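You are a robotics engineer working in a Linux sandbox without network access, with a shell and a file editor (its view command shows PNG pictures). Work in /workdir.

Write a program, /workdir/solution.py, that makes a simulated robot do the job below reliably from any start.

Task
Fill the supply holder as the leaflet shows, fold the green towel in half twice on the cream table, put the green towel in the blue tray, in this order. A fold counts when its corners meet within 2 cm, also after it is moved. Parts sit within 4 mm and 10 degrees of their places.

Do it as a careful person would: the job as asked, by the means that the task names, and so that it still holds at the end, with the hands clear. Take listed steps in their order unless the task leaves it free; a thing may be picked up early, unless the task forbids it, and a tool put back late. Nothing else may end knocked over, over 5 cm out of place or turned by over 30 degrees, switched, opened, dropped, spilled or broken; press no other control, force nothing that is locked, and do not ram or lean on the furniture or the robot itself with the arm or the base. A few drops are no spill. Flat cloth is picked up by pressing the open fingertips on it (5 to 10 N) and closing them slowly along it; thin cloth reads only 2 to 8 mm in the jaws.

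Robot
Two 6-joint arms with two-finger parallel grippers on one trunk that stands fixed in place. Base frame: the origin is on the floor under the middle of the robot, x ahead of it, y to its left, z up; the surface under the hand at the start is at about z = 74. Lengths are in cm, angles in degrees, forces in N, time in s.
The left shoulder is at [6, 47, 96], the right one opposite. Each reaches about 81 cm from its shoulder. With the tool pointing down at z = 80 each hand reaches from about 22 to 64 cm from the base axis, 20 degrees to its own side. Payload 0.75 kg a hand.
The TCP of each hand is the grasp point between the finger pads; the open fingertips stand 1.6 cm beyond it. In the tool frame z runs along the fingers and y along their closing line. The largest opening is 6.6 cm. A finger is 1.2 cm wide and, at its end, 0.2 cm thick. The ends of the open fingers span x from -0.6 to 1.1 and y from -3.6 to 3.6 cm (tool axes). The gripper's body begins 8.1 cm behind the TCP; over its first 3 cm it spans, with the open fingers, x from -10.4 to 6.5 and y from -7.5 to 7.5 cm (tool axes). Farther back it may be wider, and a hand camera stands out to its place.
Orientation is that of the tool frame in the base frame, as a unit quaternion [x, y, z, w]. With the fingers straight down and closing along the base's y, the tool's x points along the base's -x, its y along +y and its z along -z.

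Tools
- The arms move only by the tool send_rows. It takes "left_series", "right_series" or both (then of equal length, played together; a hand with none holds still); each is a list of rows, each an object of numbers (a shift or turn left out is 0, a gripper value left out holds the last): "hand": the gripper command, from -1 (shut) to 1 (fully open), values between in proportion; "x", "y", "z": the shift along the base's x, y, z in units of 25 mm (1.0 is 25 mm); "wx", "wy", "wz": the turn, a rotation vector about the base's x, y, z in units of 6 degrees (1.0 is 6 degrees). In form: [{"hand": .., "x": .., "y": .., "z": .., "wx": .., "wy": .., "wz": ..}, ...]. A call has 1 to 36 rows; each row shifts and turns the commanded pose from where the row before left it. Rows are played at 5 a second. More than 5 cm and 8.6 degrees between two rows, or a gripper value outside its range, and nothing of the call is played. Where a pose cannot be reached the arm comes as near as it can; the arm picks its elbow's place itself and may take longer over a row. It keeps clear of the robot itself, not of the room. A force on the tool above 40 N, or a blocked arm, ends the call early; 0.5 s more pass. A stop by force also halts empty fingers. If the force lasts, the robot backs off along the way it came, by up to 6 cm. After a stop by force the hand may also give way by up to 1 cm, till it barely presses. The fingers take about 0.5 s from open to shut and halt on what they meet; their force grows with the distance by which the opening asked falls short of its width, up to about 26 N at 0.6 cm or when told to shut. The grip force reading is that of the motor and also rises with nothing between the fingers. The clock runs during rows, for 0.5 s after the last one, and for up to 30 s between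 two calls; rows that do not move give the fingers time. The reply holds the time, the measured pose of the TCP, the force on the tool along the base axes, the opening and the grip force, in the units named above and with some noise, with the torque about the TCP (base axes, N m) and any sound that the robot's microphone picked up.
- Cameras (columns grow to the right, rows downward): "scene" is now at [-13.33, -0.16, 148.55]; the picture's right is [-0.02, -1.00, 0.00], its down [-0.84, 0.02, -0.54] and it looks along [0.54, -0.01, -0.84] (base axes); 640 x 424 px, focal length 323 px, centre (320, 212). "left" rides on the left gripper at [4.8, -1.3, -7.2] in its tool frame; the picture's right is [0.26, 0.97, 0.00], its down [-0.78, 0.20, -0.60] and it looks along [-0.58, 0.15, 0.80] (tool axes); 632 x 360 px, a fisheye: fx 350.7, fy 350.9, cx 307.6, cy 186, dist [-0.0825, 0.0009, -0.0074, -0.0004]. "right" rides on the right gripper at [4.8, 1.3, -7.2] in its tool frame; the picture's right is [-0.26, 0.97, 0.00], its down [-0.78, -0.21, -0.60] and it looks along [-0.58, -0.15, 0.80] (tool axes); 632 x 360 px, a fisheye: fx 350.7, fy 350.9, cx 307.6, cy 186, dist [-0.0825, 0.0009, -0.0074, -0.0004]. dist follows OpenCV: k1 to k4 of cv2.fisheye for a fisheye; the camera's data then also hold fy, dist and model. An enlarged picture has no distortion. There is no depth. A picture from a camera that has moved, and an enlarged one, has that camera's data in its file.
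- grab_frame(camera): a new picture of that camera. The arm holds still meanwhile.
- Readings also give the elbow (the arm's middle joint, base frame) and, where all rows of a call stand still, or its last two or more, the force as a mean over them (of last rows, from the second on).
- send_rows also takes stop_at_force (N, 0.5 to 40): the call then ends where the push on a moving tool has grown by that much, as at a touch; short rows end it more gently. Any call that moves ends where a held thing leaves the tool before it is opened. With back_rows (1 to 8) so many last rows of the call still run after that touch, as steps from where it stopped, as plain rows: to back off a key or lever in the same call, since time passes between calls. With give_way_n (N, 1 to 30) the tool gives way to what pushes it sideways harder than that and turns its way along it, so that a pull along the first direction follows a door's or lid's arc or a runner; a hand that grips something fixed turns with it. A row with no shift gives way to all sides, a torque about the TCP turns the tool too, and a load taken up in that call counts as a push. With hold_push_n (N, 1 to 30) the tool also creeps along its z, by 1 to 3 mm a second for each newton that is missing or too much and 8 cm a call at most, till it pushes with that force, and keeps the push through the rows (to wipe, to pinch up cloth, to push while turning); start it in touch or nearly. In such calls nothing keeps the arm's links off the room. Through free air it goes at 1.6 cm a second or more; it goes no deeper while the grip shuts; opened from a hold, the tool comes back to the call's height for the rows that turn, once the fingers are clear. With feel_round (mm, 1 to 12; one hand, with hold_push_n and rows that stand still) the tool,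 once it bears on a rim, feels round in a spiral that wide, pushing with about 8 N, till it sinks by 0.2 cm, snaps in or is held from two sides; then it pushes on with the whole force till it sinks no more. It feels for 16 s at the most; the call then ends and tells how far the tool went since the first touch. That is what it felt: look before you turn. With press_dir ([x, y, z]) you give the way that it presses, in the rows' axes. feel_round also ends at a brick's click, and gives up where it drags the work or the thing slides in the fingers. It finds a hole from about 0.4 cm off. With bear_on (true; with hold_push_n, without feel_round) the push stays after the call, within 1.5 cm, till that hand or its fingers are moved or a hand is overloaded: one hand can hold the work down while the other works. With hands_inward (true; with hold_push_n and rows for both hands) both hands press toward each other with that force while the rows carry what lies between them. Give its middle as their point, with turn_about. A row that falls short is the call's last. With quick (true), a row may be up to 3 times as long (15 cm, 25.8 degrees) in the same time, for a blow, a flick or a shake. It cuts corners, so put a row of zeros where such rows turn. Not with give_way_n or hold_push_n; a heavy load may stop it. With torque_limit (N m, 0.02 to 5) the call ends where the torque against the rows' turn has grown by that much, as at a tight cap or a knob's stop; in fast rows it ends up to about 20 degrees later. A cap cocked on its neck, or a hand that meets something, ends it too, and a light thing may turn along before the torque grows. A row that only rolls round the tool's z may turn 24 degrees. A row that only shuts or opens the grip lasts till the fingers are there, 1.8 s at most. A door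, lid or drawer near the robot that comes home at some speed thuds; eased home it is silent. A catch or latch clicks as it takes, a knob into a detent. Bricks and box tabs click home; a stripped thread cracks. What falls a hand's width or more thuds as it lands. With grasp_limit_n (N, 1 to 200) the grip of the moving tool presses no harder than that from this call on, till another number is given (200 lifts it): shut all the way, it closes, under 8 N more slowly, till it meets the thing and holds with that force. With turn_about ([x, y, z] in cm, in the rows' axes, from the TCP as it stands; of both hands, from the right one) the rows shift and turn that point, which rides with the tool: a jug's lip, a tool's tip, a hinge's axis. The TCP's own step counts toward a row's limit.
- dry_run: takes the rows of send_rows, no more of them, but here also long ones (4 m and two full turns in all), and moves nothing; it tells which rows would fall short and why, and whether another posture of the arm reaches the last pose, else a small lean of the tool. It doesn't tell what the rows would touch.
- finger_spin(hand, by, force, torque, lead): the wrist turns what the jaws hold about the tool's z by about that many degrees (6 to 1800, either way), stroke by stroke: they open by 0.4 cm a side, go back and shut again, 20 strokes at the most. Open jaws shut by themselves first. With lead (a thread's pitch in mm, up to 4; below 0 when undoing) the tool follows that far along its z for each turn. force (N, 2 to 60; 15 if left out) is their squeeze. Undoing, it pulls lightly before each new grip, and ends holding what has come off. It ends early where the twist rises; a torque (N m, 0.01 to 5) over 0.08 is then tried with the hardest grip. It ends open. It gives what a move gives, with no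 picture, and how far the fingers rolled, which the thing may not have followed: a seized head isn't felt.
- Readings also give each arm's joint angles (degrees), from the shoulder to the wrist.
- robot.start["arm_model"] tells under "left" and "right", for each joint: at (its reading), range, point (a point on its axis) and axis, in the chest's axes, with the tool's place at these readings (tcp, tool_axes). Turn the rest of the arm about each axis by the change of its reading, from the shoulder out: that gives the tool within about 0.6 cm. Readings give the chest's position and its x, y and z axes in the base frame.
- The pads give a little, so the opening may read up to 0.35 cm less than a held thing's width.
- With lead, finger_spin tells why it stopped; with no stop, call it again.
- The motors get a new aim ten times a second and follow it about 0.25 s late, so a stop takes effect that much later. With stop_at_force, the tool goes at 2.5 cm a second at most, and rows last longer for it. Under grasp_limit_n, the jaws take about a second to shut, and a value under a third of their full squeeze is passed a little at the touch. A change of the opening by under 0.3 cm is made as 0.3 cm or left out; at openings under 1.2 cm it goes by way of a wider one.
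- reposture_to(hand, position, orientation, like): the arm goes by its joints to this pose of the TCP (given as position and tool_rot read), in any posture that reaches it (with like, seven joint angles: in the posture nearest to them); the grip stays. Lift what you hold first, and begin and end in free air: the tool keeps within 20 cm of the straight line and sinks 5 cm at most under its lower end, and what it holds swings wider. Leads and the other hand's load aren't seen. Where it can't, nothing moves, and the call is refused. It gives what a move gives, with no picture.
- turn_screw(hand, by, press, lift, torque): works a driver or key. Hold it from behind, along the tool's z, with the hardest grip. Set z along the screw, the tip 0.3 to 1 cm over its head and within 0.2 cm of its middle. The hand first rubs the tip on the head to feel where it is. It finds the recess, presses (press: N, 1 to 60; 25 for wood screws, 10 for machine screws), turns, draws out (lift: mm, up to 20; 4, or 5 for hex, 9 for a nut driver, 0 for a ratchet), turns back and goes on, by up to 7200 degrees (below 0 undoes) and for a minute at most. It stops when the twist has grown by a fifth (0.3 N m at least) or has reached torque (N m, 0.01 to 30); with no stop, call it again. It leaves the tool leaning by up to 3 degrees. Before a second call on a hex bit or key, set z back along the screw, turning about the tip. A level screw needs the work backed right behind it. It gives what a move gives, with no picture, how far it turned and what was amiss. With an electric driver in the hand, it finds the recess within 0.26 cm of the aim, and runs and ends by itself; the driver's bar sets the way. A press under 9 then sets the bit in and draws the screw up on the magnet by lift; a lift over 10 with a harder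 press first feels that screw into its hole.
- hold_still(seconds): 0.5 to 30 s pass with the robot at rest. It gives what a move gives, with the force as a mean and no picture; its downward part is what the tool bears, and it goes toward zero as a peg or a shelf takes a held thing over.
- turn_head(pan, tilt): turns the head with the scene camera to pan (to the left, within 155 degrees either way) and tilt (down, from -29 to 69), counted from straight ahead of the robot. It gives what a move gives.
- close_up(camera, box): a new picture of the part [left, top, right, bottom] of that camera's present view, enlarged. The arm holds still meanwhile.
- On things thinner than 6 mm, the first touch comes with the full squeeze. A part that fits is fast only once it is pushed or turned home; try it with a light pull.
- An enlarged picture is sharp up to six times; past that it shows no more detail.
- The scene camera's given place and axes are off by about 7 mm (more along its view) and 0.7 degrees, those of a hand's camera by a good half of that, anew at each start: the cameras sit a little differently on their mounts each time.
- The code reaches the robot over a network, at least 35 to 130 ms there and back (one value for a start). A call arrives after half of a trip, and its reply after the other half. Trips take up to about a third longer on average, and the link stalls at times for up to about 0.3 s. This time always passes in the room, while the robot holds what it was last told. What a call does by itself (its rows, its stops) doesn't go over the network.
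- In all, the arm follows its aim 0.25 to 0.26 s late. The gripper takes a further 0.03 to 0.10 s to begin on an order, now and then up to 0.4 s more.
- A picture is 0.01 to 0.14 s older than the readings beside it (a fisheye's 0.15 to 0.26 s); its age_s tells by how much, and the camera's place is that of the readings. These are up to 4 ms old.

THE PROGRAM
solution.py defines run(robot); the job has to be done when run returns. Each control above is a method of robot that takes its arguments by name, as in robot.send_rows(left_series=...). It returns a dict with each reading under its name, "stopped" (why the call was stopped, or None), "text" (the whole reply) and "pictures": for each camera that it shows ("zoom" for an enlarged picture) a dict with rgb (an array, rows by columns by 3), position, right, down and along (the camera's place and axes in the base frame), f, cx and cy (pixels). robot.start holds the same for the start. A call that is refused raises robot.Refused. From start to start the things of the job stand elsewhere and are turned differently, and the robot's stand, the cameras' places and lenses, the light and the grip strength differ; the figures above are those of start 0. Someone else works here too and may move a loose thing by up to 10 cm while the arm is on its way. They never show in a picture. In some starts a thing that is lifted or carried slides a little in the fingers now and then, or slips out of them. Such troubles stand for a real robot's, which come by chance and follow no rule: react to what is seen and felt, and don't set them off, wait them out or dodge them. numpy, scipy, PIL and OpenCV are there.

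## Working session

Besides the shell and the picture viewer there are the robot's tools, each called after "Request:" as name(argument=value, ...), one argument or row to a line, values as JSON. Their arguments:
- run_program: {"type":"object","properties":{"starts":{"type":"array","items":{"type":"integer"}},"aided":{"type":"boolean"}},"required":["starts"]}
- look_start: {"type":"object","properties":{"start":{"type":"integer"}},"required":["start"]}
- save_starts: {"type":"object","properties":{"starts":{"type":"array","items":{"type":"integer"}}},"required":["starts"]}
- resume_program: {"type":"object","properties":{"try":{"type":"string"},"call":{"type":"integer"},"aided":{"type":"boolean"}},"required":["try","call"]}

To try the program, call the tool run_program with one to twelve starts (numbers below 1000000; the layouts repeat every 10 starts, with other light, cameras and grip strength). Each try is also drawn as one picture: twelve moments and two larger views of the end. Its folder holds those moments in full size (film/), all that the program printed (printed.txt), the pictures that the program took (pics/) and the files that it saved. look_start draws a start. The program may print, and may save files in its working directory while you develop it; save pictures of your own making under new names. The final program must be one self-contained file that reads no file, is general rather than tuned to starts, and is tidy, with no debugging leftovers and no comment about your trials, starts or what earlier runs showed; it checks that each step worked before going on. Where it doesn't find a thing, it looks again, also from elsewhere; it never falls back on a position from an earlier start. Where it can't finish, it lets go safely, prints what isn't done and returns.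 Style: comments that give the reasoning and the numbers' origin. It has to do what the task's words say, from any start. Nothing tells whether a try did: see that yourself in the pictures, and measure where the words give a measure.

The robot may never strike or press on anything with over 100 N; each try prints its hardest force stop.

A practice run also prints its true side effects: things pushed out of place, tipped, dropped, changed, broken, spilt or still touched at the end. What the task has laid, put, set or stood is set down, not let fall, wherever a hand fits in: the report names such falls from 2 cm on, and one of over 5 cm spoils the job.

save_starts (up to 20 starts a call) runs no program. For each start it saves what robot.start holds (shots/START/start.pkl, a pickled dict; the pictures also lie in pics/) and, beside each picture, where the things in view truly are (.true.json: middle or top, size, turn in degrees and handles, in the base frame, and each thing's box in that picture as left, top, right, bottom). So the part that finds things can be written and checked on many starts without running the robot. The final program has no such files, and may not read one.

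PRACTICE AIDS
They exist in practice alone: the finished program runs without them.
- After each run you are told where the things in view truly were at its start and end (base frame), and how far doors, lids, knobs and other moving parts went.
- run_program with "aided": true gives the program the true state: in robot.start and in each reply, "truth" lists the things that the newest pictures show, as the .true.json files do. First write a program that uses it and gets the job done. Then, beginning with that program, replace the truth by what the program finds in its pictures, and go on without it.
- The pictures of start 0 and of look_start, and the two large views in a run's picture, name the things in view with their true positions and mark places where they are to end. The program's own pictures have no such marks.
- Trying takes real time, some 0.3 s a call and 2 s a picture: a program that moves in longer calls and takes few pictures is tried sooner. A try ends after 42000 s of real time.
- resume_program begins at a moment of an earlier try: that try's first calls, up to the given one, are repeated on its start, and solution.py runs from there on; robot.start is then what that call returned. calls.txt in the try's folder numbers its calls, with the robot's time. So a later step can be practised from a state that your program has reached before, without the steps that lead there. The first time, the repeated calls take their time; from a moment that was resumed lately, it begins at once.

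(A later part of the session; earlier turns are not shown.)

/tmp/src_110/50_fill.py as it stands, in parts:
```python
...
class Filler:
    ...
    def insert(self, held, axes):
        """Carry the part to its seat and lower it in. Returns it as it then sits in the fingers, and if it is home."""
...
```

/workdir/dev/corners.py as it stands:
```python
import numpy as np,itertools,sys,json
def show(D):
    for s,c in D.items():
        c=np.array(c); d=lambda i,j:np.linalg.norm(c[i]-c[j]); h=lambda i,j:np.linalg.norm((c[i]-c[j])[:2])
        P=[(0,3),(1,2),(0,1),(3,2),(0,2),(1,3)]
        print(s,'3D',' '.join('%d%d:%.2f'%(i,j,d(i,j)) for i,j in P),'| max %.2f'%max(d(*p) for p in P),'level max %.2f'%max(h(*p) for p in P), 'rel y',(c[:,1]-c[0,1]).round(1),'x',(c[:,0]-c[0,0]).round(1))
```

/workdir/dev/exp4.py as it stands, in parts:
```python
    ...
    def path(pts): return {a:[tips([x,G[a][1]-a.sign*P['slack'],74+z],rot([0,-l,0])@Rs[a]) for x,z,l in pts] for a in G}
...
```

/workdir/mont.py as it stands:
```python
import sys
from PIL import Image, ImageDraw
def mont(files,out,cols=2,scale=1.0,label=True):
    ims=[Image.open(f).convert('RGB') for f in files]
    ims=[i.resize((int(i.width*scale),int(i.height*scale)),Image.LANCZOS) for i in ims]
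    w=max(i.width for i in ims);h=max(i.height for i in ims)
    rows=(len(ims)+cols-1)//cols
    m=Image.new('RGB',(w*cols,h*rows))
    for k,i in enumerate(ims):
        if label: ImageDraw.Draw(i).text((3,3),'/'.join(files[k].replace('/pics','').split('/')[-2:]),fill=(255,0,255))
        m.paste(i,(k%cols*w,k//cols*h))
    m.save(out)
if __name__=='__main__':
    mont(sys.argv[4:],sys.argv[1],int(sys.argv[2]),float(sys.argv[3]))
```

```bash
cd /workdir && cat > /tmp/c.py <<'EOF'
import sys; sys.path.insert(0,'dev')
from corners import show
show({640:[[32.4, -38.2, 74.6], [32.4, -37.8, 74.8], [33.3, -38.1, 75.9], [32.6, -37.8, 74.5]],
641:[[32.3, -38.1, 74.5], [32.3, -37.8, 75.3], [33.1, -38.3, 75.8], [32.8, -37.8, 74.5]],
642:[[36.6, -38.6, 74.6], [36.6, -38.3, 74.8], [37.0, -38.4, 75.8], [36.8, -37.9, 74.5]],
643:[[32.7, -38.6, 74.7], [32.8, -37.5, 75.4], [33.6, -39.0, 75.3], [32.9, -38.0, 74.5]],
644:[[32.8, -38.6, 74.6], [33.6, -38.5, 75.0], [34.0, -38.7, 75.7], [32.8, -38.0, 74.5]],
645:[[32.5, -38.3, 74.5], [32.5, -38.0, 74.7], [32.9, -38.0, 76.1], [33.0, -38.1, 74.5]],
646:[[27.4, -38.7, 74.5], [27.4, -38.1, 74.7], [28.6, -38.9, 75.7], [27.8, -38.2, 74.5]],
647:[[42.4, -38.2, 74.6], [42.4, -37.7, 74.8], [43.2, -38.3, 75.7], [42.9, -37.5, 74.5]],
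648:[[32.2, -38.9, 74.6], [32.3, -38.6, 74.9], [32.7, -38.9, 75.6], [32.6, -38.5, 74.5]],
649:[[32.4, -37.8, 74.5], [32.4, -37.3, 74.7], [32.8, -37.3, 76.0], [33.0, -37.5, 74.5]]})
EOF
python3 /tmp/c.py; ls runs/110_start641 runs/110_start641/pics | head -30; for s in 641 643 644; do echo == $s; grep -n -i "left the\|stopped\|thud\|sound" runs/110_start$s/calls.txt | cut -c1-200 | head -12; done; echo == 642; grep -n -i "force" runs/110_start642/calls.txt | grep -iv "stop_at_force" | cut -c1-220 | head
```

```text
640 3D 03:0.46 12:1.45 01:0.45 32:1.59 02:1.58 13:0.36 | max 1.59 level max 0.95 rel y [0.  0.4 0.1 0.4] x [0.  0.  0.9 0.2]
641 3D 03:0.58 12:1.07 01:0.85 32:1.42 02:1.54 13:0.94 | max 1.54 level max 0.94 rel y [ 0.   0.3 -0.2  0.3] x [0.  0.  0.8 0.5]
642 3D 03:0.73 12:1.08 01:0.36 32:1.41 02:1.28 13:0.54 | max 1.41 level max 0.73 rel y [0.  0.3 0.2 0.7] x [0.  0.  0.4 0.2]
643 3D 03:0.66 12:1.70 01:1.31 32:1.46 02:1.15 13:1.03 | max 1.70 level max 1.70 rel y [ 0.   1.1 -0.4  0.6] x [0.  0.1 0.9 0.2]
644 3D 03:0.61 12:0.83 01:0.90 32:1.84 02:1.63 13:1.07 | max 1.84 level max 1.39 rel y [ 0.   0.1 -0.1  0.6] x [0.  0.8 1.2 0. ]
645 3D 03:0.54 12:1.46 01:0.36 32:1.61 02:1.68 13:0.55 | max 1.68 level max 0.54 rel y [0.  0.3 0.3 0.2] x [0.  0.  0.4 0.5]
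646 3D 03:0.64 12:1.75 01:0.63 32:1.60 02:1.71 13:0.46 | max 1.75 level max 1.44 rel y [ 0.   0.6 -0.2  0.5] x [0.  0.  1.2 0.4]
647 3D 03:0.87 12:1.35 01:0.54 32:1.47 02:1.36 13:0.62 | max 1.47 level max 1.00 rel y [ 0.   0.5 -0.1  0.7] x [0.  0.  0.8 0.5]
648 3D 03:0.57 12:0.86 01:0.44 32:1.17 02:1.12 13:0.51 | max 1.17 level max 0.57 rel y [0.  0.3 0.  0.4] x [0.  0.1 0.5 0.4]
649 3D 03:0.67 12:1.36 01:0.54 32:1.53 02:1.63 13:0.66 | max 1.63 level max 0.67 rel y [0.  0.5 0.5 0.3] x [0.  0.  0.4 0.6]
runs/110_start641:
calls.txt
film
film.png
pics
printed.txt
solution.py

runs/110_start641/pics:
000_left.json
000_left.png
000_right.json
000_right.png
000_scene.json
000_scene.png
005_scene.json
005_scene.png
006_zoom.json
006_zoom.png
007_zoom.json
007_zoom.png
008_zoom.json
008_zoom.png
009_zoom.json
009_zoom.png
010_zoom.json
010_zoom.png
011_zoom.json
011_zoom.png
013_zoom.json
== 641
== 643
== 644
== 642
```

View /workdir/runs/110_start641/film.png

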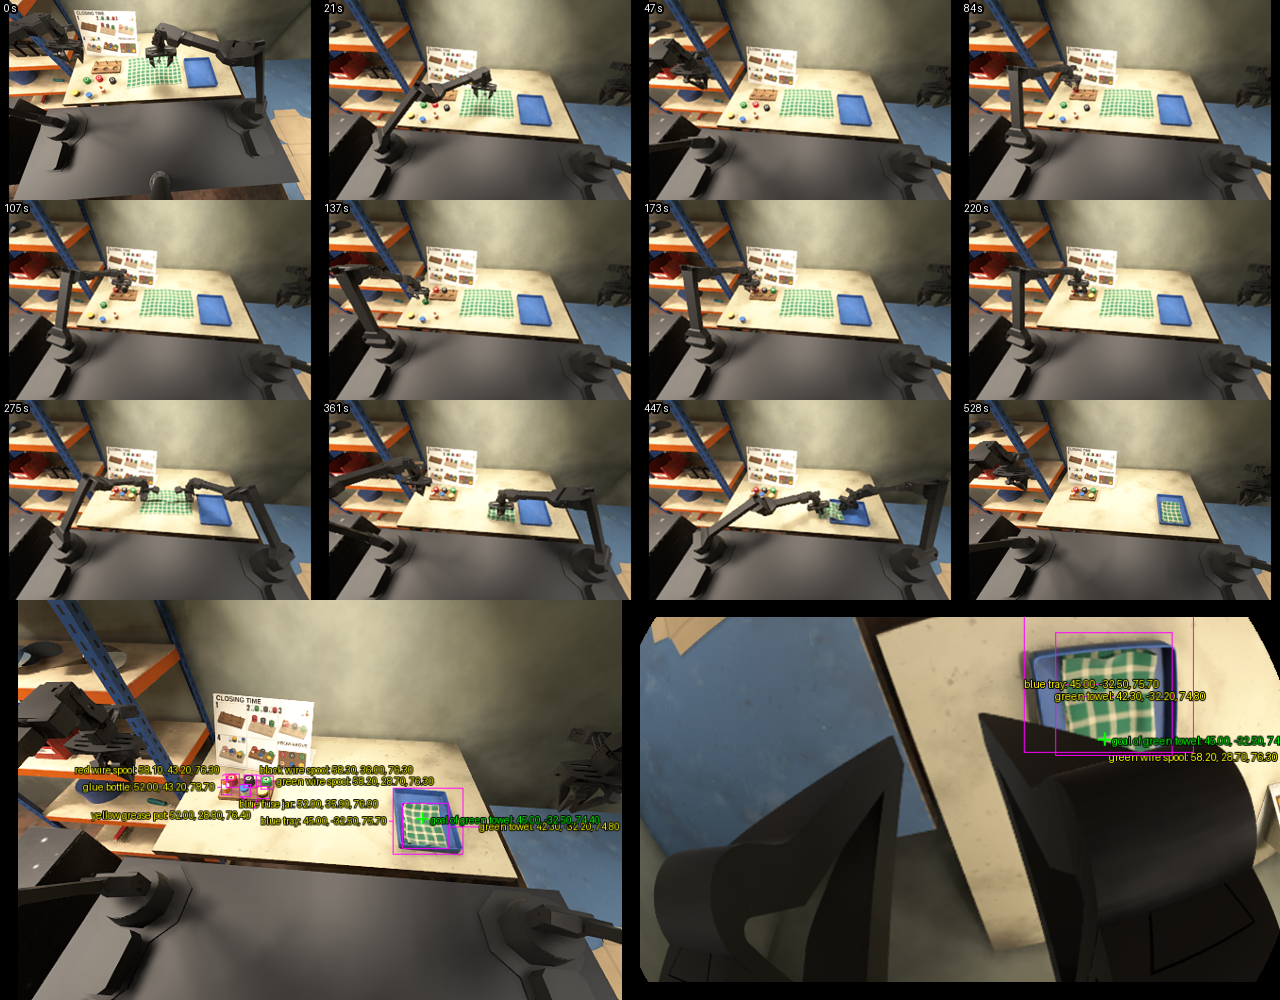

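```bash
cd /workdir && sed -n 1,450p src/50_fill.py | grep -v "#DEV$"; head -50 runs/110_start641/calls.txt | cut -c1-200
```

```text
# ---------------------------------------------------------------- filling the holder

PAD = np.array([0.12, 0.0, 0.7])   # the middle of the finger pads, tool axes
SLACK = 1.3                        # how much wider than a fallen part the fingers open
GRIP = 20                          # N: holds the parts against the push into their seats and spares the bottle
TOP = TableTop(TABLE * UP)
AROUND = block([-26, -16, 0], [16, 24, 6])   # from the holder: the corner of the table that is kept for the supplies
LEANS = np.arange(-35, 51, 5)      # of a hand just over the table: beyond these, its cameras would touch it


class Filler:
    """Puts the parts into the holder with the left hand."""

    def __init__(self, rig, holder, leaflet, seats, table_edge):
        self.rig, self.arm, self.holder, self.leaflet, self.seats = rig, rig.left, holder, leaflet, seats
        self.table_edge = table_edge
        self.parts = {}      # by name, as last seen or left
        self.astray = set()  # names of those that stand neither freely on the table nor in their seats
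        self.refuted = {}    # by name, where the hand's camera did not find the part standing
        self.spots = []      # places known to be on the table
        self.seatings = []   # a name for each time that the hand's camera saw a part go home

    def seat(self, part):
        """Where the part's foot belongs."""
        return self.holder.world([*self.seats[part.name][:2], Holder.FLOOR])

    @staticmethod
    def rim(part):
        """How high over the seat the part's foot meets its peg or its pocket's rim."""
        return (Holder.PEG_TOP if part.is_spool else Holder.RAIL_TOP) - Holder.FLOOR

    def is_home(self, part):
        return part.name not in self.astray and norm(self.parts.get(part.name, part).pos - self.seat(part)) < 0.1

    def note(self, part, astray=False):
        self.parts[part.name] = part
        self.astray = self.astray | {part.name} if astray else self.astray - {part.name}

    def others(self, part):
        return [p for name, p in self.parts.items() if name != part.name]

    def places(self, view, z):
        """A grid at height z over as much of the table near the holder as the picture shows."""
        grid = area(self.holder.pos, 40, z)
        return grid[view.inside(view.project(grid)) & (grid[:, 0] > self.table_edge) & (self.leaflet.distance(grid) > 1)
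                    & (grid[:, 1] < self.holder.pos[1] + AROUND[-1, 1] - 1.5)]

    def seek(self, view, part, mask=None):
        """The part in any attitude and anywhere in the picture, or None."""
        middles = self.places(view, TABLE + 2.3)
        for other in self.others(part):
            middles = middles[other.distance(middles) > 0.5]
        return locate_fallen(view, part, middles, self.others(part), mask)

    def survey(self):
        """See where the parts are, with the hands parked."""
        loose = [part for part in PARTS if not self.is_home(part)]
        self.parts = {part.name: self.parts[part.name] for part in PARTS if part not in loose}
        if self.parts:
            self.check_seats()
        if loose:
            self.find_loose(loose)

    def find_loose(self, loose):
        """A toppled part can pass for a standing one, so each is also sought in any attitude."""
        wide = self.rig.zoom(self.holder.pos + AROUND)
        feet = self.places(wide, TABLE)
        feet = feet[self.holder.distance(feet) > 1]
        standing = {part.name: locate(wide, part, feet) for part in loose}
        self.parts.update({name: part for name, part in standing.items() if part})
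        for part in loose:
            stood, lying = standing[part.name], self.seek(wide, part)
            toppled = stood and lying and lying.tilt > 15 and norm(lying.middle - stood.middle) < 4
            if stood and not toppled and norm(stood.pos - self.refuted.get(part.name, 0)) > 1:
                self.note(stood)
            elif lying or stood:
                self.note(lying or stood, astray=True)

    def check_seats(self):
        """Note the seated parts that do not show in their seats; on the rim, they seem a centimetre or more off.
        For a part that has been seated anew, the hand's close view counts for more than this far one."""
        view = self.rig.zoom(self.holder.world(block([-2, -12, 0], [14, 12, 8])))
        for part in self.parts.values():
            found = locate(view, part, area(part.pos, 3.5, part.pos[2]), self.others(part) + [self.holder])
            if (not found or norm(found.pos - part.pos) > 0.6) and self.seatings.count(part.name) < 2:
                self.astray.add(part.name)

    def calibrate(self):
        """Learn the left arm's error: roughly from the towel's checks, then from the holder itself."""
        self.survey()
        self.spots = [(a.pos + b.pos) / 2 for a, b in itertools.combinations_with_replacement(self.parts.values(), 2)]
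        first_sighting(self.arm, look_for(self.rig, find_towel, "the towel"))
        self.arm.go((self.holder.world([0, 0, 12]), tool(0, 10)))
        if not sight_thing(self.arm, self.arm.look(), self.holder, 1.4, list(self.parts.values())):
            raise Setback("the left hand's camera does not recognise the holder")

    @staticmethod
    def grip_height(part):
        """Of the pads over the part's foot: the fingertips have to stay above the rail when it is in a pocket."""
        return 1.9 if part.is_spool else 2.7

    @staticmethod
    def span(held):
        """How wide a part is between the fingers: across its body, or from end to end."""
        return 2 * held.radius if abs(held.axes[1, 2]) < 0.7 else held.height

    @staticmethod
    def opening(part):
        return min(2 * part.radius + 2.0, 6.5)

    def grasp_pose(self, part, foot, axes):
        return foot + UP * self.grip_height(part) - axes @ PAD, axes

    @staticmethod
    def clearance(pose, points, obstacles):
        return min(thing.distance(pose[0] + points @ pose[1].T).min() for thing in obstacles)

    def plan(self, part):
        """The tool axes for picking the part up and for setting it down that leave the hand most room.

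        Both have the same lean, so that the part stays upright; a lean also gives reach.
        """
        obstacles, found = self.others(part) + [self.holder, self.leaflet], []
        front = heading(self.holder.axes[:, 0])
        for lean in (10, 15, 20, 25, 0):
            choices = []
            for foot, opening, yaws in ((part.pos, self.opening(part), range(-100, 101, 10)),
                                        (self.seat(part), 2 * part.radius + 0.9, range(-40, 41, 10))):
                poses = {yaw: self.grasp_pose(part, foot, tool(front + yaw, lean)) for yaw in yaws}
                choices.append([(min(self.clearance(pose, hand_points(opening), obstacles), 1.0) - 0.004 * abs(yaw),
                                 pose[1]) for yaw, pose in poses.items()
                                if self.arm.reaches(pose[0] + UP * 5, pose[1])])
            found += [(min(a, b) + 0.3 * (a + b) - 0.01 * abs(lean - 10), pick, place)
                      for (a, pick), (b, place) in itertools.product(*choices)]
        if not found:
            raise Setback(f"the {part.name} is out of reach")
        return max(found, key=lambda plan: plan[0])[1:]

    def travel(self, pos, axes, held=None, opening=None):
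        """Up, across and down, no higher than is needed to clear the things on the way by 1.5 cm."""
        now, now_axes = self.arm.pose()
        points, obstacles = hand_points(opening or self.arm.width), list(self.parts.values())
        if held:
            points = np.vstack([points, held.rims(), held.pos])
            obstacles = self.others(held)
        turn, shares = rotvec(axes @ now_axes.T), np.linspace(0, 1, int(norm(pos - now)) + 4)
        way = np.vstack([at(now + t * (pos - now), 0) + points @ (rot(t * turn) @ now_axes).T for t in shares])
        height = min(now[2], pos[2])
        while min(thing.distance(way + UP * height).min() for thing in obstacles + [self.holder, TOP]) < 1.5:
            height += 0.5
        self.arm.go((at(now, max(height, now[2])), now_axes), (at(pos, max(height, pos[2])), axes), (pos, axes),
                    speed=17, opening=opening)
        self.check_grip(held)

    def check_grip(self, held):
        if held and abs(self.arm.width - self.span(held)) > 0.8:
            raise Setback(f"the {held.name} is not in the fingers")

    def sight_held(self, view, held, touched):
        """The held part in tool axes, from a hand picture. If it doesn't fit where it was, it may have slid
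        down in the fingers, or have been swung about them by something that it touched."""
        part = held.posed(view.tcp + view.tool @ held.pos, view.tool @ held.axes)
        mask, pivot, fits = finger_mask(self.arm, view, 5), view.tcp + view.tool @ PAD, []
        for swing, sunk in itertools.product((0, -12, 12) if touched else (0,), (0, 0.6, 1.2)):
            guess = part.moved(np.r_[swing * view.tool[:, 1], -sunk * UP], pivot)
            change, share = align(view, guess, [3, 3, 0, 0.3, 0.3, 0.3], (20, 14, 9, 6, 4, 3, 2), pivot,
                                  others=[self.holder], mask=mask)
            fits.append((share - 0.1 * bool(fits), guess.moved(change, pivot)))
            if share > 0.55:
                break
        return max(fits, key=lambda fit: fit[0])[1].in_hand(view.tcp, view.tool)

    def in_room(self, held):
        tcp, axes = self.arm.pose()
        return held.posed(tcp + axes @ held.pos, axes @ held.axes)

    def hover(self, part):
        """Get the open hand over the part, following it if it has been moved. Returns it as seen from there
        and the tool axes for picking it up and for setting it down."""
        for _ in range(3):
            pick, place = self.plan(part)
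            above = at(self.grasp_pose(part, part.pos, pick)[0], TABLE + part.height + 3.5)
            self.travel(above, pick, opening=self.opening(part))
            view = in_shade(self.arm.look())
            mask = finger_mask(self.arm, view)
            seen = locate(view, part, area(part.pos, 11, TABLE), self.others(part) + [self.holder], mask, lift=0.4)
            if seen is None:
                self.refuted[part.name] = part.pos
                break
            if norm(seen.pos - part.pos) < 1.5:
                return seen, pick, place
            part = self.parts[part.name] = seen.levelled()
        raise Setback(f"the {part.name} is no longer where it was")

    def pick(self, part):
        """Grip the part; returns it in tool axes, and the tool axes for setting it down."""
        arm = self.arm
        seen, pick, place = self.hover(part)
        pos, _ = self.grasp_pose(part, seen.pos, pick)
        arm.go((at(pos, arm.pose()[0][2] - 1), pick), (pos + UP, pick), speed=10)
        arm.go((pos, pick), speed=5)
        miss = pos - arm.pose()[0]
        if norm(miss[:2]) > 0.2:
            arm.nudge(PAD, miss)
        tcp, axes = arm.pose()
        arm.grip(0, rows=5, grasp_limit_n=GRIP)
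        held = seen.posed(axes.T @ (seen.pos - tcp) * [1, 0, 1], axes.T)
        self.check_grip(held)
        return held, place

    def sight(self, held, touched=False):
        """Learn from one hand picture how the part sits in the fingers and where the hand is over the holder."""
        view = self.arm.look()
        held = self.sight_held(view, held, touched)
        sight_thing(self.arm, view, self.holder, 0.6, self.others(held) + [self.in_room(held)])
        return held

    def lower(self, held):
        """Steer the part down into its seat in small steps, till it bears on something.

        The seats leave 0.17 cm of room a side. The arm is soft, so the push is gentle as long as the command
        is little ahead of the part; on the rim, it then drops in as soon as it is steered right.
        """
        seat, rim, ahead, stalls, guided = self.seat(held), self.rim(held), 0.0, 0, False
        for _ in range(22):
            foot = self.in_room(held).pos
            over = foot[2] - seat[2] - rim
            if over < -0.7 and not guided:   # the seat now knows better than the camera: steering against it jams
                seat, guided = at(foot, seat[2]), True
            miss, lead = foot - seat, 0.9 if guided else 0.6
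            off = norm(miss[:2])
            if over > 0.7:
                down = over - 0.4
            elif over > -0.3:
                down = 0.3 if off < 0.12 + 0.3 * max(over, 0) or over < 0.1 else 0.0
            else:
                down = np.clip(miss[2] + 0.2, 0.3, 0.6)
            down = min(down, max(lead - ahead, 0) if over < 0.15 else 9)
            stalls += ahead > lead - 0.15
            if miss[2] < (0.4 if ahead > 0.45 else 0.1) or stalls > 4:
                return
            self.arm.nudge(held.pos, -miss * (0.8 if off > 0.06 else 0), down)
            self.check_grip(held)
            sunk = miss[2] - (self.in_room(held).pos - seat)[2]
            ahead = max(ahead + down - sunk, 0) if over - sunk < 0.15 else 0.0

    def insert(self, held, axes):
        """Carry the part to its seat and lower it in. Returns it as it then sits in the fingers, and if it is home."""
        arm, seat, rim = self.arm, self.seat(held), self.rim(held)
        self.travel(seat + UP * (rim + 1.7) - axes @ held.pos, axes, held)
        held = self.sight(held)
        for _ in range(5):
            part = self.in_room(held)
            # Too far off, tilted by over 4 degrees, or stuck: lift it clear and set it upright over the seat.
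            if norm((part.pos - seat)[:2]) > 0.8 or part.axes[2, 2] < 0.997 or part.pos[2] < seat[2] + rim + 0.3:
                tcp, now = arm.pose()
                axes = rot(np.degrees(np.cross(part.axes[:, 2], UP))) @ now
                pos = seat + UP * (rim + 1.0) - axes @ held.pos
                arm.go((at(tcp, pos[2] + 0.8), now), (pos + 0.8 * UP, axes), (pos, axes), speed=6)
                held = self.sight(held)
            self.lower(held)
            held = self.sight(held, touched=True)
            if self.in_room(held).pos[2] < seat[2] + 0.4:
                return held, True
        return held, False

    def release(self, held):
        self.arm.grip(2 * held.radius + 0.9)
        tcp, axes = self.arm.pose()
        self.arm.go((tcp + UP * (held.height - self.grip_height(held) + 2.5), axes), speed=10)

    def search(self, part):
        """Look further for a part that the survey missed: over the towel, then from above with the hand's camera."""
        found = self.seek(self.rig.zoom(self.holder.pos + AROUND - 30 * LEFT), part)
        for offset in ([-12, -4, 0], [-12, 10, 0], [-22, 4, 0]):
            if not found:
                self.arm.go(self.arm.reachable(self.holder.pos + offset, 20, DOWN), speed=17, opening=FULL)
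                view = self.arm.look()
                found = self.seek(view, part, finger_mask(self.arm, view))
        if not found:
            raise Setback(f"cannot find the {part.name}")
        self.note(found, astray=True)

    def room(self, held, pose):
        """How near the hand comes to other things on its last 3 cm to this pose. The tool's axes may be
        3 degrees off, so its far points need more room; its fingertips may come close to the table."""
        points = hand_points(self.span(held) + SLACK)
        points = np.vstack([points, points - 3 * UP])
        placed = pose[0] + points @ pose[1].T
        gaps = [thing.distance(placed) for thing in self.others(held) + [self.holder, self.leaflet]]
        return (np.min(gaps + [TOP.distance(placed) + 0.5], axis=0) - 0.05 * norm(points)).min()

    @staticmethod
    def righting(held):
        """The lean of the hand that brings a held part nearest to upright, and how many degrees are then left."""
        ups = np.array([(tool(0, lean) @ held.axes)[2, 2] for lean in LEANS]).clip(-1, 1)
        left = np.degrees(np.arccos(np.abs(ups) if held.is_spool else ups))   # a spool's ends are alike
        best = np.argmin(left + 0.2 * np.abs(LEANS))
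        return LEANS[best], left[best]

    def first_reachable(self, choices, part):
        """The best of these (merit, pose) that the arm gets to from above, its wrist staying over the table."""
        limit = self.arm.shoulder[1] + 11
        poses = [pose for _, pose in sorted(choices, key=lambda choice: -choice[0])
                 if (pose[0] - Arm.WRIST * pose[1][:, 2])[1] < limit]
        refused = []
        for pos, axes in poses:
            alike = any(norm(pos - p) < 8 and norm(rotvec(axes @ a.T)) < 12 for p, a in refused)
            if len(refused) < 40 and not alike and self.arm.reaches(pos, axes) and self.arm.reaches(pos + 5 * UP, axes):
                if self.arm.can_go((pos + 5 * UP, axes), (pos, axes)):
                    return pos, axes
                refused.append((pos, axes))
        raise Setback(f"the {part.name} is out of reach")

    def grasp_fallen(self, part):
        """A pose for gripping a part in any attitude: with room for the hand, and so that a turn of the wrist
        can right it. If only its ends can be gripped, it is laid on a free spot and righted from there."""
        up, now, choices = part.axes[:, 2], self.arm.pose()[1], []
        for yaw, lean, back, shallow in itertools.product(range(-120, 121, 10), range(-40, 51, 10),
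                                                          (0, 15, 30), (0, 0.8)):
            axes = rot([0, -back, 0]) @ tool(yaw, lean)
            along = axes[:, 1] @ up
            if not 0.1 < abs(along) < 0.99:
                closing = up * np.sign(along) if abs(along) > 0.5 else unit(axes[:, 1] - along * up)
                axes = rot(np.degrees(np.cross(axes[:, 1], closing))) @ axes
                pos = part.middle - axes @ (PAD + shallow * UP)
                held = part.in_hand(pos, axes)
                room = self.room(held, (pos, axes)) if self.span(held) + SLACK < FULL else -9
                if room > -0.7:
                    merit = min(6 * room, room, 0.8) - self.righting(held)[1] / 50 - axes[2, 2] / 2 - shallow
                    choices.append((merit - norm(rotvec(axes @ now.T)) / 400, (pos, axes)))
        return self.first_reachable(choices, part)

    def free_spot(self, held):
        """The pose for setting a held part on the table, with room round it: as nearly upright as may be, or else
        laid with its top pointing away from the arm, from where it is best righted."""
        (lean, left), now, choices = self.righting(held), self.arm.pose()[1], []
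        obstacles = self.others(held) + [self.holder, self.leaflet]
        for spot, yaw in itertools.product(self.spots, range(-120, 121, 20)):
            laid = rot([0, 0, yaw]) @ now
            away = (laid @ held.axes)[:, 2] @ unit(at(spot - self.arm.shoulder, 0))
            for axes, merit in ((tool(yaw, lean), 3 if left < 28 else 0),
                                (laid, 1.5 * (abs(away) if held.is_spool else away))):
                pos = at(spot - axes @ held.middle, TABLE - (held.rims() @ axes[2]).min())
                room = min(self.room(held, (pos, axes)), self.clearance((pos, axes), held.rims(), obstacles) - 1.5)
                cramped = max(30 - norm(pos - Arm.WRIST * axes[:, 2] - self.arm.shoulder), 0)
                merit += min(6 * room, room, 1.5) - norm(rotvec(axes @ now.T)) / 300 - cramped / 10
                choices.append((merit, (pos, axes)))
        return self.first_reachable(choices, held)

    def inspect(self, part, pose, reach, attitudes):
        """The part as the hand's camera shows it from this pose, within reach cm of where it was; or None."""
        self.travel(*pose, opening=FULL)
        view = self.arm.look()
        mask = finger_mask(self.arm, view)
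        seen = locate_fallen(view, part, part.middle + cube(reach, 9), self.others(part) + [self.holder], mask,
                             depth=0.6, least=0.12, attitudes=attitudes)
        return seen

    def stand_up(self, part):
        """Take up a stray part and set it on a free spot. From a tilt of 25 degrees it still tips onto its foot."""
        arm, (pos, axes) = self.arm, self.grasp_fallen(part)
        opening = self.span(part.in_hand(pos, axes)) + SLACK
        # The arm's error changes with its posture, so a last look from where the grip begins corrects the place.
        attitudes = [part.axes, part.axes @ rot([180, 0, 0])] if part.is_spool else [part.axes]
        shift = (self.inspect(part, (pos - 6 * axes[:, 2], axes), 1.2, attitudes) or part).middle - part.middle
        pos, part = pos + shift, part.posed(part.pos + shift, part.axes)
        arm.go((pos - 6 * axes[:, 2], axes), (pos - 3.5 * axes[:, 2], axes), speed=8, opening=opening)
        for back in (1.2, 0):
            arm.go((pos - back * axes[:, 2], axes), speed=4)
        held = part.in_hand(*arm.pose())
        held.pos = held.pos - held.middle * LEFT   # the closing jaws centre it
        arm.grip(0, rows=5, grasp_limit_n=GRIP)
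        self.check_grip(held)
        pos, axes = self.free_spot(held)
        self.travel(pos + 2 * UP, axes, held)
        arm.go((pos + 0.8 * UP, axes), speed=5)
        arm.send([{}] * 5, hold_push_n=3, press_dir=[0, 0, -1], bear_on=True)
        arm.grip(opening)
        tcp, axes = arm.pose()
        arm.go((tcp - 6 * axes[:, 2] + UP, axes), speed=8)

    def recover(self, part):
        """Get a stray part to stand freely on the table, unless both cameras agree that it is in its seat."""
        rough = self.parts[part.name]
        seen = self.inspect(rough, self.arm.reachable(rough.middle - 2.5 * AHEAD, 9.5, DOWN), 2.8, ATTITUDES)
        if not seen:
            raise Setback(f"the hand's camera does not recognise the {part.name}")
        tried = self.refuted.pop(part.name, None) is not None
        if seen.tilt < 8 and norm(seen.pos - self.seat(part)) < 0.6:   # from above, a tilt hardly shows
            self.note(part.posed(self.seat(part), np.eye(3)))
            self.rig.withdraw()
            self.survey()
            if self.is_home(part):
                return
        elif seen.tilt < 8 and seen.pos[2] < TABLE + 0.6 and self.holder.distance(seen.rims()).min() > 1 and not tried:
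            self.note(seen.levelled())
            return
        self.note(seen, astray=True)
        self.stand_up(seen)
        self.rig.withdraw()
        self.survey()
        if part.name in self.astray or part.name not in self.parts:
            raise Setback(f"the {part.name} does not stand upright yet")

    def fetch(self, part):
        """Bring a part into its seat; if it won't go in, put it back for a fresh grip."""
        if part.name not in self.parts:
            self.search(part)
        if part.name in self.astray:
            self.recover(part)
        if self.is_home(part):
            return
        held, place = self.pick(self.parts[part.name])
        tcp, axes = self.arm.pose()
        held, home = self.insert(held, place)
        if not home:
            self.travel(tcp + 0.3 * UP, axes, held)
            self.release(held)
            raise Setback(f"the {part.name} does not go into its seat")
        self.release(held)
        self.seatings.append(part.name)
        self.note(part.posed(self.seat(part), np.eye(3)))

    def fill(self):
        """Seat the parts in the leaflet's order; then see again to any that the scene camera shows out of place."""
        for _ in range(3):
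            for part in PARTS:
                persist(self.rig, self.fetch, part, tries=6, regroup=self.survey)
            self.rig.withdraw()
            self.survey()
            if not self.astray:
                return
        raise Trouble("the parts do not stay in their seats")
1 3.7 s send_rows
2 4.9 s turn_head
3 5.9 s hold_still
4 6.0 s grab_frame
5 6.0 s close_up
6 6.2 s close_up
7 6.9 s close_up
8 7.2 s close_up
9 7.4 s close_up
10 16.1 s close_up
11 16.2 s close_up
12 20.2 s send_rows
13 21.2 s hold_still
14 21.3 s grab_frame
15 22.2 s send_rows
16 23.3 s hold_still
17 23.3 s grab_frame
18 24.4 s hold_still
19 24.5 s grab_frame
20 24.5 s close_up
21 28.6 s send_rows
22 29.6 s hold_still
23 29.7 s grab_frame
24 32.3 s send_rows
25 33.3 s hold_still
26 33.4 s grab_frame
27 34.9 s send_rows
28 35.8 s send_rows
29 38.4 s send_rows
30 41.0 s send_rows
31 42.4 s send_rows
32 43.5 s send_rows
33 44.7 s send_rows
34 47.5 s send_rows
35 47.5 s close_up
36 60.2 s send_rows
37 61.2 s hold_still
38 61.3 s grab_frame
39 62.8 s send_rows
40 63.8 s send_rows
41 64.7 s send_rows
42 67.1 s send_rows
43 69.5 s send_rows
44 70.5 s hold_still
45 70.6 s grab_frame
46 71.7 s send_rows
47 72.7 s send_rows
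48 73.6 s send_rows
49 74.6 s send_rows
50 75.5 s send_rows
```

```bash
cd /workdir && cat > dev/sb.py <<'EOF'
"""sb.py RUNDIR...: finds each withdraw+survey in the fill phase and shows the pictures round it."""
import sys,glob,re,os
sys.path.insert(0,'/workdir')
from mont import mont
F=[]
for d in sys.argv[1:]:
    calls=[l.split() for l in open(d+'/calls.txt')]
    kinds=[c[3] for c in calls]; t=[float(c[1]) for c in calls]
    pics=sorted(glob.glob(d+'/pics/*.png')); num=lambda p:int(os.path.basename(p)[:3])
    hand=[p for p in pics if p.endswith('left.png')]
    for i,k in enumerate(kinds):
        if k=='close_up' and 24<i<215 and kinds[i-4:i]==['send_rows']*4:
            before=[p for p in hand if num(p)<=i][-1]; n=num(before)
            z=[p for p in pics if num(p) in(i+1,i+2) and 'zoom' in p][-1]
            nxt=[p for p in hand if num(p)>i]
            print(d,'close_up',i+1,'t',t[i],'last hand pic',n,'calls between',[round(t[j]-t[j-1],1) for j in range(n,i)])
            F+=[before,z,nxt[0] if nxt else z]
mont(F,'/tmp/m.jpg',3,0.7)
EOF
python3 dev/sb.py runs/110_start641 runs/110_start643 runs/110_start644
```

```text
Traceback (most recent call last):
  File "/workdir/dev/sb.py", line 14, in <module>
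    z=[p for p in pics if num(p) in(i+1,i+2) and 'zoom' in p][-1]
      ~~~~~~~~~~~~~~~~~~~~~~~~~~~~~~~~~~~~~~~~~~~~~~~~~~~~~~~^^^^
IndexError: list index out of range
```

View /tmp/m.jpg

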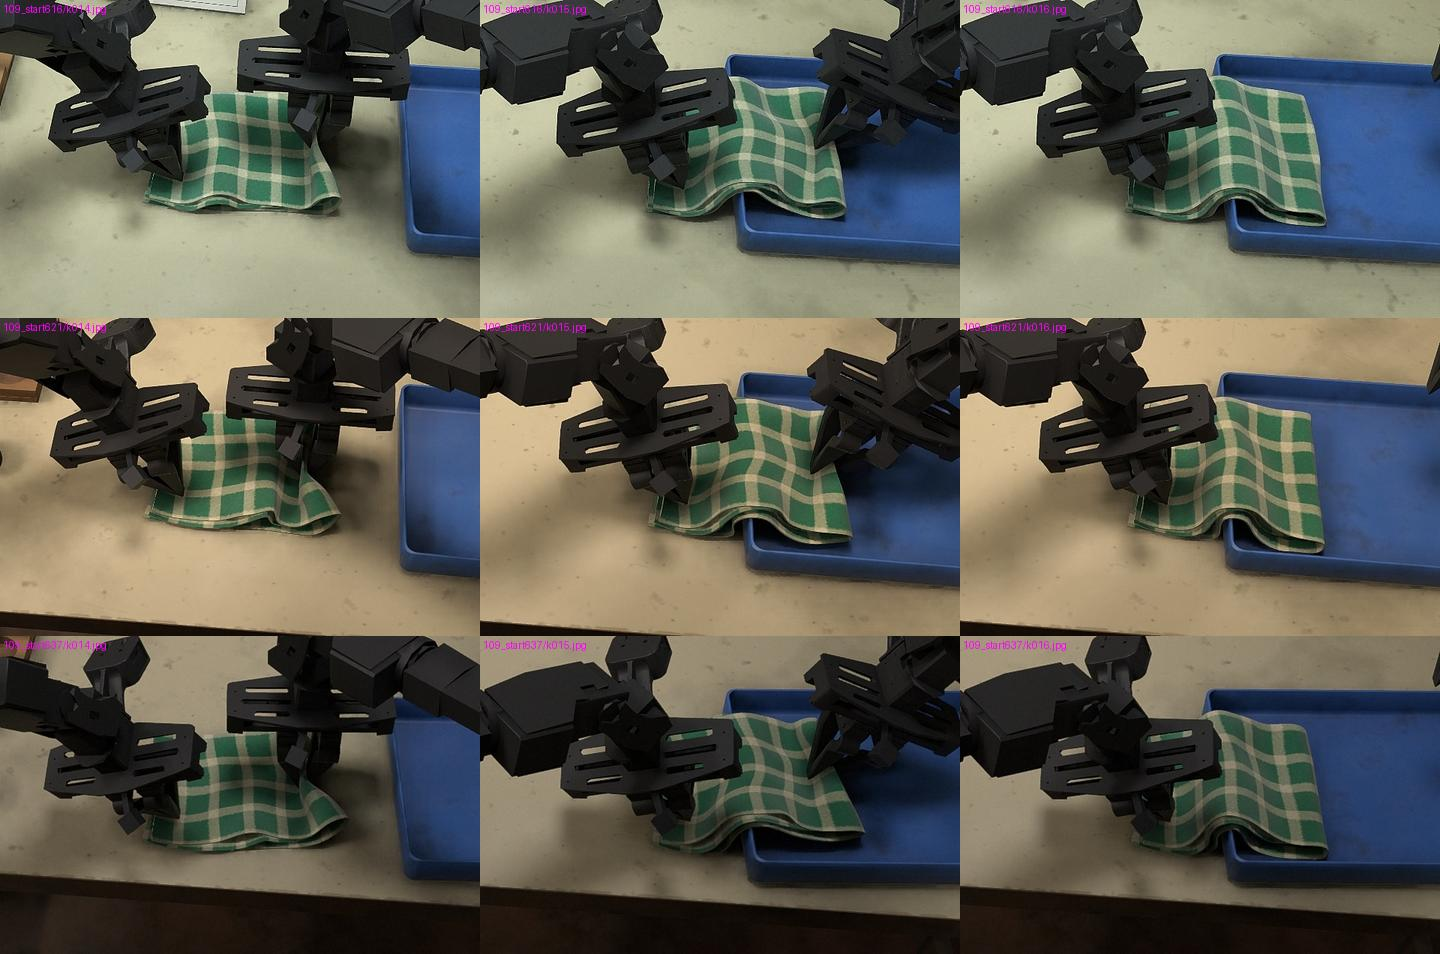

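```bash
cd /workdir && for s in 641 643 644; do echo == $s; ls runs/110_start$s/pics/*.png | xargs -n1 basename | sed 's/.png//' | tr '\n' ' '; echo; awk '{printf "%s:%s%s ", $1, substr($4,1,1), ($4=="send_rows"? sprintf("%.1f",$2-p):""); p=$2}' runs/110_start$s/calls.txt | cut -c1-2100; echo; done
```

```text
== 641
000_left 000_right 000_scene 005_scene 006_zoom 007_zoom 008_zoom 009_zoom 010_zoom 011_zoom 013_zoom 017_left 020_left 022_left 023_zoom 027_left 030_left 042_zoom 046_left 054_left 068_left 074_left 082_left 095_left 101_left 112_zoom 113_zoom 117_left 124_left 136_left 142_left 149_left 156_left 162_left 169_left 177_left 183_left 190_left 197_left 205_zoom 206_zoom 207_zoom 210_right 213_right 216_right 217_zoom 220_right 221_zoom 224_right 225_zoom 229_left 230_zoom 232_right 233_zoom 250_zoom 251_zoom 271_zoom 272_zoom 275_zoom 290_zoom 297_zoom 304_zoom 305_zoom 306_zoom 307_zoom 309_zoom 318_zoom 319_zoom 320_zoom 321_zoom 324_right 327_right 328_zoom 335_zoom 336_zoom 337_zoom 338_zoom 346_zoom 355_zoom 363_zoom 374_zoom 375_zoom 376_zoom 384_zoom 385_zoom 386_zoom 387_zoom 394_zoom 395_zoom 398_right 401_right 402_zoom 409_zoom 410_zoom 412_zoom 413_zoom 414_zoom 415_zoom 
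1:s3.7 2:t 3:h 4:g 5:c 6:c 7:c 8:c 9:c 10:c 11:c 12:s4.0 13:h 14:g 15:s0.9 16:h 17:g 18:h 19:g 20:c 21:s4.1 22:h 23:g 24:s2.6 25:h 26:g 27:s1.5 28:s0.9 29:s2.6 30:s2.6 31:s1.4 32:s1.1 33:s1.2 34:s2.8 35:c 36:s12.7 37:h 38:g 39:s1.5 40:s1.0 41:s0.9 42:s2.4 43:s2.4 44:h 45:g 46:s1.1 47:s1.0 48:s0.9 49:s1.0 50:s0.9 51:s1.0 52:s0.9 53:s1.0 54:s0.9 55:s1.0 56:h 57:g 58:s1.5 59:s1.0 60:s3.3 61:h 62:g 63:s1.5 64:s1.0 65:s2.3 66:s2.7 67:h 68:g 69:s1.1 70:s1.0 71:s1.0 72:s1.0 73:s0.9 74:s0.9 75:s1.0 76:s1.0 77:s0.9 78:h 79:g 80:s1.5 81:s1.0 82:s3.3 83:h 84:g 85:s1.5 86:s1.0 87:s2.5 88:s2.2 89:s1.3 90:s1.2 91:s1.1 92:s2.4 93:c 94:c 95:s10.1 96:h 97:g 98:s1.5 99:s1.0 100:s2.5 101:s2.9 102:h 103:g 104:s1.1 105:s0.9 106:s1.1 107:s0.9 108:s1.1 109:s0.9 110:s1.0 111:s0.9 112:s1.1 113:h 114:g 115:s1.5 116:s1.0 117:s3.6 118:h 119:g 120:s1.9 121:s1.0 122:s2.5 123:s2.8 124:h 125:g 126:s1.3 127:s1.0 128:s1.0 129:s0.9 130:s1.0 131:h 132:g 133:s1.5 134:s1.4 135:s3.6 136:h 137:g 138:s1.5 139:s1.0 140:s2.4 141:s3.4 142:h 143:g 144:s1.1 145:s1.0 146:s0.9 147:s1.0 148:s0.9 149:s1.0 150:h 151:g 152:s1.5 153:s1.0 154:s3.8 155:h 156:g 157:s1.5 158:s1.0 159:s2.5 160:s3.0 161:h 162:g 163:s1.1 164:s0.9 165:s1.0 166:s1.0 167:s0.9 168:h 169:g 170:s1.5 171:s1.3 172:s1.3 173:s1.2 174:s1.1 175:s2.8 176:c 177:c 178:c 179:s4.2 180:h 181:g 182:s1.0 183:h 184:g 185:h 186:g 187:c 188:s2.7 189:h 190:g 191:c 192:s2.2 193:h 194:g 195:c 196:s4.8 197:h 198:g 199:c 200:h 201:g 202:c 203:s1.4 204:s0.9 205:s1.0 206:s1.7 207:s1.8 208:s8.1 209:s0.8 210:s2.2 211:s5.0 212:s1.6 213:s1.1 214:s1.6 215:s3.8 216:s1.7 217:c 218:c 219:s2.0 220:s3.2 221:s1.0 222:s1.1 223:s1.7 224:s1.0 225:s1.1 226:s1.2 227:s0.9 228:s1.8 229:s1.0 230:s0.9 231:s1.0 232:s1.0 233:s1.7 234:s1.1 235:s3.0 236:s1.5 237:c 238:c 239:s2.0 240:s2.3 241:c 242:s1.3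 243:s0.9 244:s1.8 245:s1.7 246:s3.0 247:s0.7 248:s2.6 249:s0.9 250:s1.0 251:s1.8 252:s3.6 253:s3.9 254:c 255:s3.1 256:s1.4 257:s1.7 258:s2.2 259:s1.8 260:s2.0 261:c 262:s2.2 263:s2.6 264:s1.7 265:s1.4 266:s3.9 267:c 268:c 269:c 270:c 271:s4.1 272:c 273:s1.1 274:s1.2 275:s1.1 276:s1.8 277:s1.7 2

== 643
000_left 000_right 000_scene 005_scene 006_zoom 007_zoom 008_zoom 009_zoom 010_zoom 011_zoom 013_zoom 017_left 020_left 022_left 023_zoom 027_left 030_left 039_left 054_left 061_left 068_left 081_left 087_left 099_zoom 100_zoom 104_left 111_left 125_left 131_left 138_left 148_left 154_left 161_left 170_left 175_left 182_left 191_left 198_zoom 199_zoom 201_zoom 204_right 207_right 209_right 210_zoom 214_right 215_zoom 218_right 219_zoom 222_left 223_zoom 225_right 226_zoom 243_zoom 244_zoom 265_zoom 266_zoom 269_zoom 284_zoom 291_zoom 298_zoom 299_zoom 300_zoom 301_zoom 303_zoom 312_zoom 313_zoom 314_zoom 315_zoom 318_right 321_right 322_zoom 329_zoom 330_zoom 331_zoom 332_zoom 339_zoom 352_zoom 360_zoom 371_zoom 372_zoom 373_zoom 381_zoom 382_zoom 383_zoom 384_zoom 391_zoom 392_zoom 395_right 398_right 399_zoom 405_zoom 406_zoom 408_zoom 409_zoom 410_zoom 411_zoom 
1:s3.4 2:t 3:h 4:g 5:c 6:c 7:c 8:c 9:c 10:c 11:c 12:s4.0 13:h 14:g 15:s1.0 16:h 17:g 18:h 19:g 20:c 21:s4.2 22:h 23:g 24:s2.8 25:h 26:g 27:s1.5 28:s1.0 29:s0.9 30:s2.4 31:s2.8 32:h 33:g 34:s1.2 35:s1.0 36:s0.9 37:s1.0 38:s1.0 39:s0.9 40:s1.0 41:s1.0 42:s0.9 43:s1.0 44:s1.0 45:h 46:g 47:s2.7 48:s1.0 49:s3.6 50:h 51:g 52:s1.5 53:s1.0 54:s2.4 55:s2.8 56:h 57:g 58:s1.2 59:s0.9 60:s1.0 61:s0.9 62:s1.0 63:s1.0 64:s0.9 65:s1.2 66:s1.1 67:h 68:g 69:s2.8 70:s0.9 71:s4.0 72:h 73:g 74:s1.5 75:s1.0 76:s0.9 77:s2.4 78:s2.4 79:s1.4 80:s1.1 81:s1.2 82:s2.2 83:c 84:c 85:s10.2 86:h 87:g 88:s1.5 89:s1.0 90:s2.4 91:s3.9 92:h 93:g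 94:s1.1 95:s1.0 96:s1.0 97:s1.0 98:s1.0 99:s1.0 100:s1.0 101:s0.9 102:s1.0 103:s1.0 104:s0.9 105:h 106:g 107:s2.7 108:s1.0 109:s3.6 110:h 111:g 112:s2.0 113:s1.0 114:s2.4 115:s2.0 116:h 117:g 118:s1.1 119:s1.0 120:s1.0 121:s1.0 122:s0.9 123:s1.0 124:s0.9 125:h 126:g 127:s2.7 128:s1.4 129:s3.6 130:h 131:g 132:s1.6 133:s1.0 134:s2.3 135:s3.0 136:h 137:g 138:s1.1 139:s1.0 140:s0.9 141:s1.0 142:s1.0 143:s0.9 144:h 145:g 146:s2.2 147:s1.0 148:s2.9 149:h 150:g 151:s1.5 152:s1.0 153:s2.4 154:s2.0 155:h 156:g 157:s1.1 158:s1.0 159:s0.9 160:s1.0 161:s1.0 162:s0.9 163:h 164:g 165:s2.2 166:s1.3 167:s1.4 168:s1.1 169:s1.2 170:s2.8 171:c 172:c 173:c 174:s4.1 175:h 176:g 177:s1.0 178:h 179:g 180:h 181:g 182:c 183:s2.7 184:h 185:g 186:c 187:s2.3 188:h 189:g 190:c 191:s4.9 192:h 193:g 194:c 195:h 196:g 197:c 198:s1.4 199:s0.9 200:s1.0 201:s1.8 202:s1.8 203:s4.3 204:s0.8 205:s2.2 206:s4.7 207:s1.6 208:s1.2 209:s1.6 210:s4.0 211:s1.5 212:c 213:c 214:s2.0 215:s3.2 216:s1.0 217:s1.0 218:s1.8 219:s0.9 220:s1.0 221:s1.1 222:s1.0 223:s1.7 224:s1.0 225:s1.0 226:s1.0 227:s0.9 228:s1.8 229:s1.0 230:s3.0 231:s1.5 232:c 233:c 234:s2.0 235:s2.3 236:c 237:s1.3 238:s0.9 239:s1.8 240:s1.8 241:s2.9 242:s0.8 243:s2.6 244:s1.0 245:s0.9 246:s1.8 247:s3.6 248:s3.8 249:c 250:s3.2 251:s1.4 252:s1.7 253:s2.2 254:s1.8 255:s1.9 256:c 257:s2.2 258:s2.5 259:s1.8 260:s1.4 261:s4.0 262:c 263:c 264:c 265:c 266:s4.2 267:c 268:s1.1 269:s1.2 270:s1.3 271:s1.8 272:s1.8 273:s4.7 274:s4.6 275:c 276:c 277:c 27

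== 644
000_left 000_right 000_scene 005_scene 006_zoom 007_zoom 008_zoom 009_zoom 010_zoom 011_zoom 013_zoom 017_left 020_left 022_left 023_zoom 027_left 031_left 038_left 053_left 059_left 066_left 078_left 084_left 093_left 106_left 112_left 119_left 129_left 135_left 146_zoom 147_zoom 151_left 159_left 167_left 173_left 180_left 189_left 197_zoom 198_zoom 199_zoom 202_right 205_right 207_right 208_zoom 212_right 213_zoom 216_right 217_zoom 220_left 221_zoom 224_right 225_zoom 242_zoom 243_zoom 263_zoom 264_zoom 268_zoom 282_zoom 290_zoom 296_zoom 297_zoom 298_zoom 299_zoom 302_zoom 310_zoom 311_zoom 312_zoom 313_zoom 317_right 320_right 321_zoom 327_zoom 328_zoom 329_zoom 330_zoom 338_zoom 351_zoom 359_zoom 370_zoom 371_zoom 372_zoom 380_zoom 381_zoom 382_zoom 383_zoom 390_zoom 391_zoom 394_right 397_right 398_zoom 404_zoom 405_zoom 407_zoom 408_zoom 409_zoom 410_zoom 
1:s3.6 2:t 3:h 4:g 5:c 6:c 7:c 8:c 9:c 10:c 11:c 12:s4.2 13:h 14:g 15:s1.0 16:h 17:g 18:h 19:g 20:c 21:s4.2 22:h 23:g 24:s3.2 25:h 26:g 27:s1.6 28:s1.1 29:s2.6 30:s3.3 31:h 32:g 33:s1.3 34:s1.0 35:s1.0 36:s1.0 37:s1.0 38:s1.0 39:s1.1 40:s1.0 41:s1.0 42:s1.0 43:h 44:g 45:s1.4 46:s1.0 47:s3.6 48:h 49:g 50:s1.5 51:s1.0 52:s2.4 53:s3.2 54:h 55:g 56:s1.2 57:s1.0 58:s1.0 59:s1.0 60:s1.1 61:s1.1 62:s1.0 63:s1.0 64:h 65:g 66:s1.6 67:s1.0 68:s3.0 69:h 70:g 71:s1.6 72:s1.0 73:s1.1 74:s2.4 75:s2.5 76:h 77:g 78:s1.2 79:s1.0 80:s1.1 81:s1.1 82:s1.0 83:s1.0 84:s1.0 85:s1.0 86:s1.0 87:h 88:g 89:s1.4 90:s1.0 91:s3.9 92:h 93:g 94:s2.0 95:s1.0 96:s2.5 97:s2.5 98:h 99:g 100:s1.2 101:s1.1 102:s1.0 103:s1.0 104:s1.1 105:s1.0 106:s1.0 107:h 108:g 109:s1.8 110:s1.5 111:s3.6 112:h 113:g 114:s1.6 115:s1.0 116:s2.6 117:s2.6 118:s1.5 119:s1.2 120:s1.4 121:s2.6 122:c 123:c 124:s7.0 125:h 126:g 127:s1.6 128:s1.0 129:s1.0 130:s2.4 131:s2.5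 132:h 133:g 134:s1.2 135:s1.0 136:s1.1 137:s1.0 138:s1.0 139:s1.0 140:h 141:g 142:s2.4 143:s1.1 144:s3.4 145:h 146:g 147:s1.6 148:s1.0 149:s2.4 150:s3.0 151:h 152:g 153:s1.3 154:s1.0 155:s1.2 156:s1.1 157:s1.0 158:s1.0 159:h 160:g 161:s2.5 162:s1.2 163:s1.4 164:s1.2 165:s1.2 166:s2.8 167:c 168:c 169:c 170:s4.0 171:h 172:g 173:s1.3 174:h 175:g 176:h 177:g 178:c 179:s2.7 180:h 181:g 182:c 183:s2.2 184:h 185:g 186:c 187:s5.1 188:h 189:g 190:c 191:h 192:g 193:c 194:s1.5 195:s1.1 196:s1.0 197:s1.8 198:s1.9 199:s6.2 200:s0.8 201:s2.2 202:s5.2 203:s1.6 204:s1.2 205:s1.7 206:s3.9 207:s1.7 208:c 209:c 210:s2.0 211:s3.3 212:s1.0 213:s1.0 214:s1.8 215:s1.1 216:s1.0 217:s1.2 218:s1.1 219:s1.8 220:s1.0 221:s1.0 222:s1.1 223:s1.1 224:s1.8 225:s1.0 226:s3.1 227:s1.7 228:c 229:c 230:s2.2 231:s2.4 232:c 233:s1.3 234:s1.0 235:s1.9 236:s1.8 237:s3.0 238:s0.8 239:s2.6 240:s1.1 241:s1.0 242:s1.8 243:s3.6 244:s3.9 245:c 246:s3.2 247:s1.4 248:s1.8 249:s2.2 250:s1.9 251:s2.0 252:c 253:s2.3 254:s2.6 255:s1.8 256:s1.4 257:s4.0 258:c 259:c 260:c 261:c 262:s4.0 263:c 264:s1.2 265:s1.3 266:s1.0 267:s1.8 268:s1.8 269:s5.0 270:s4.6 271:c 272:c 273:c 274:c 275:s2.2 276:h 277:g 278:s1.3 279
```

```bash
cd /workdir && python3 - <<'EOF'
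import sys; sys.path.insert(0,'.')
from mont import mont
p=lambda s,n:f'runs/110_start{s}/pics/{n}.png'
mont([p(641,'013_zoom'),p(641,'042_zoom'),p(641,'113_zoom'),p(643,'013_zoom'),p(643,'100_zoom'),p(643,'199_zoom'),p(644,'013_zoom'),p(644,'147_zoom'),p(644,'198_zoom')],'/tmp/m.jpg',3,0.75)
EOF
```

```text
(no output)
```

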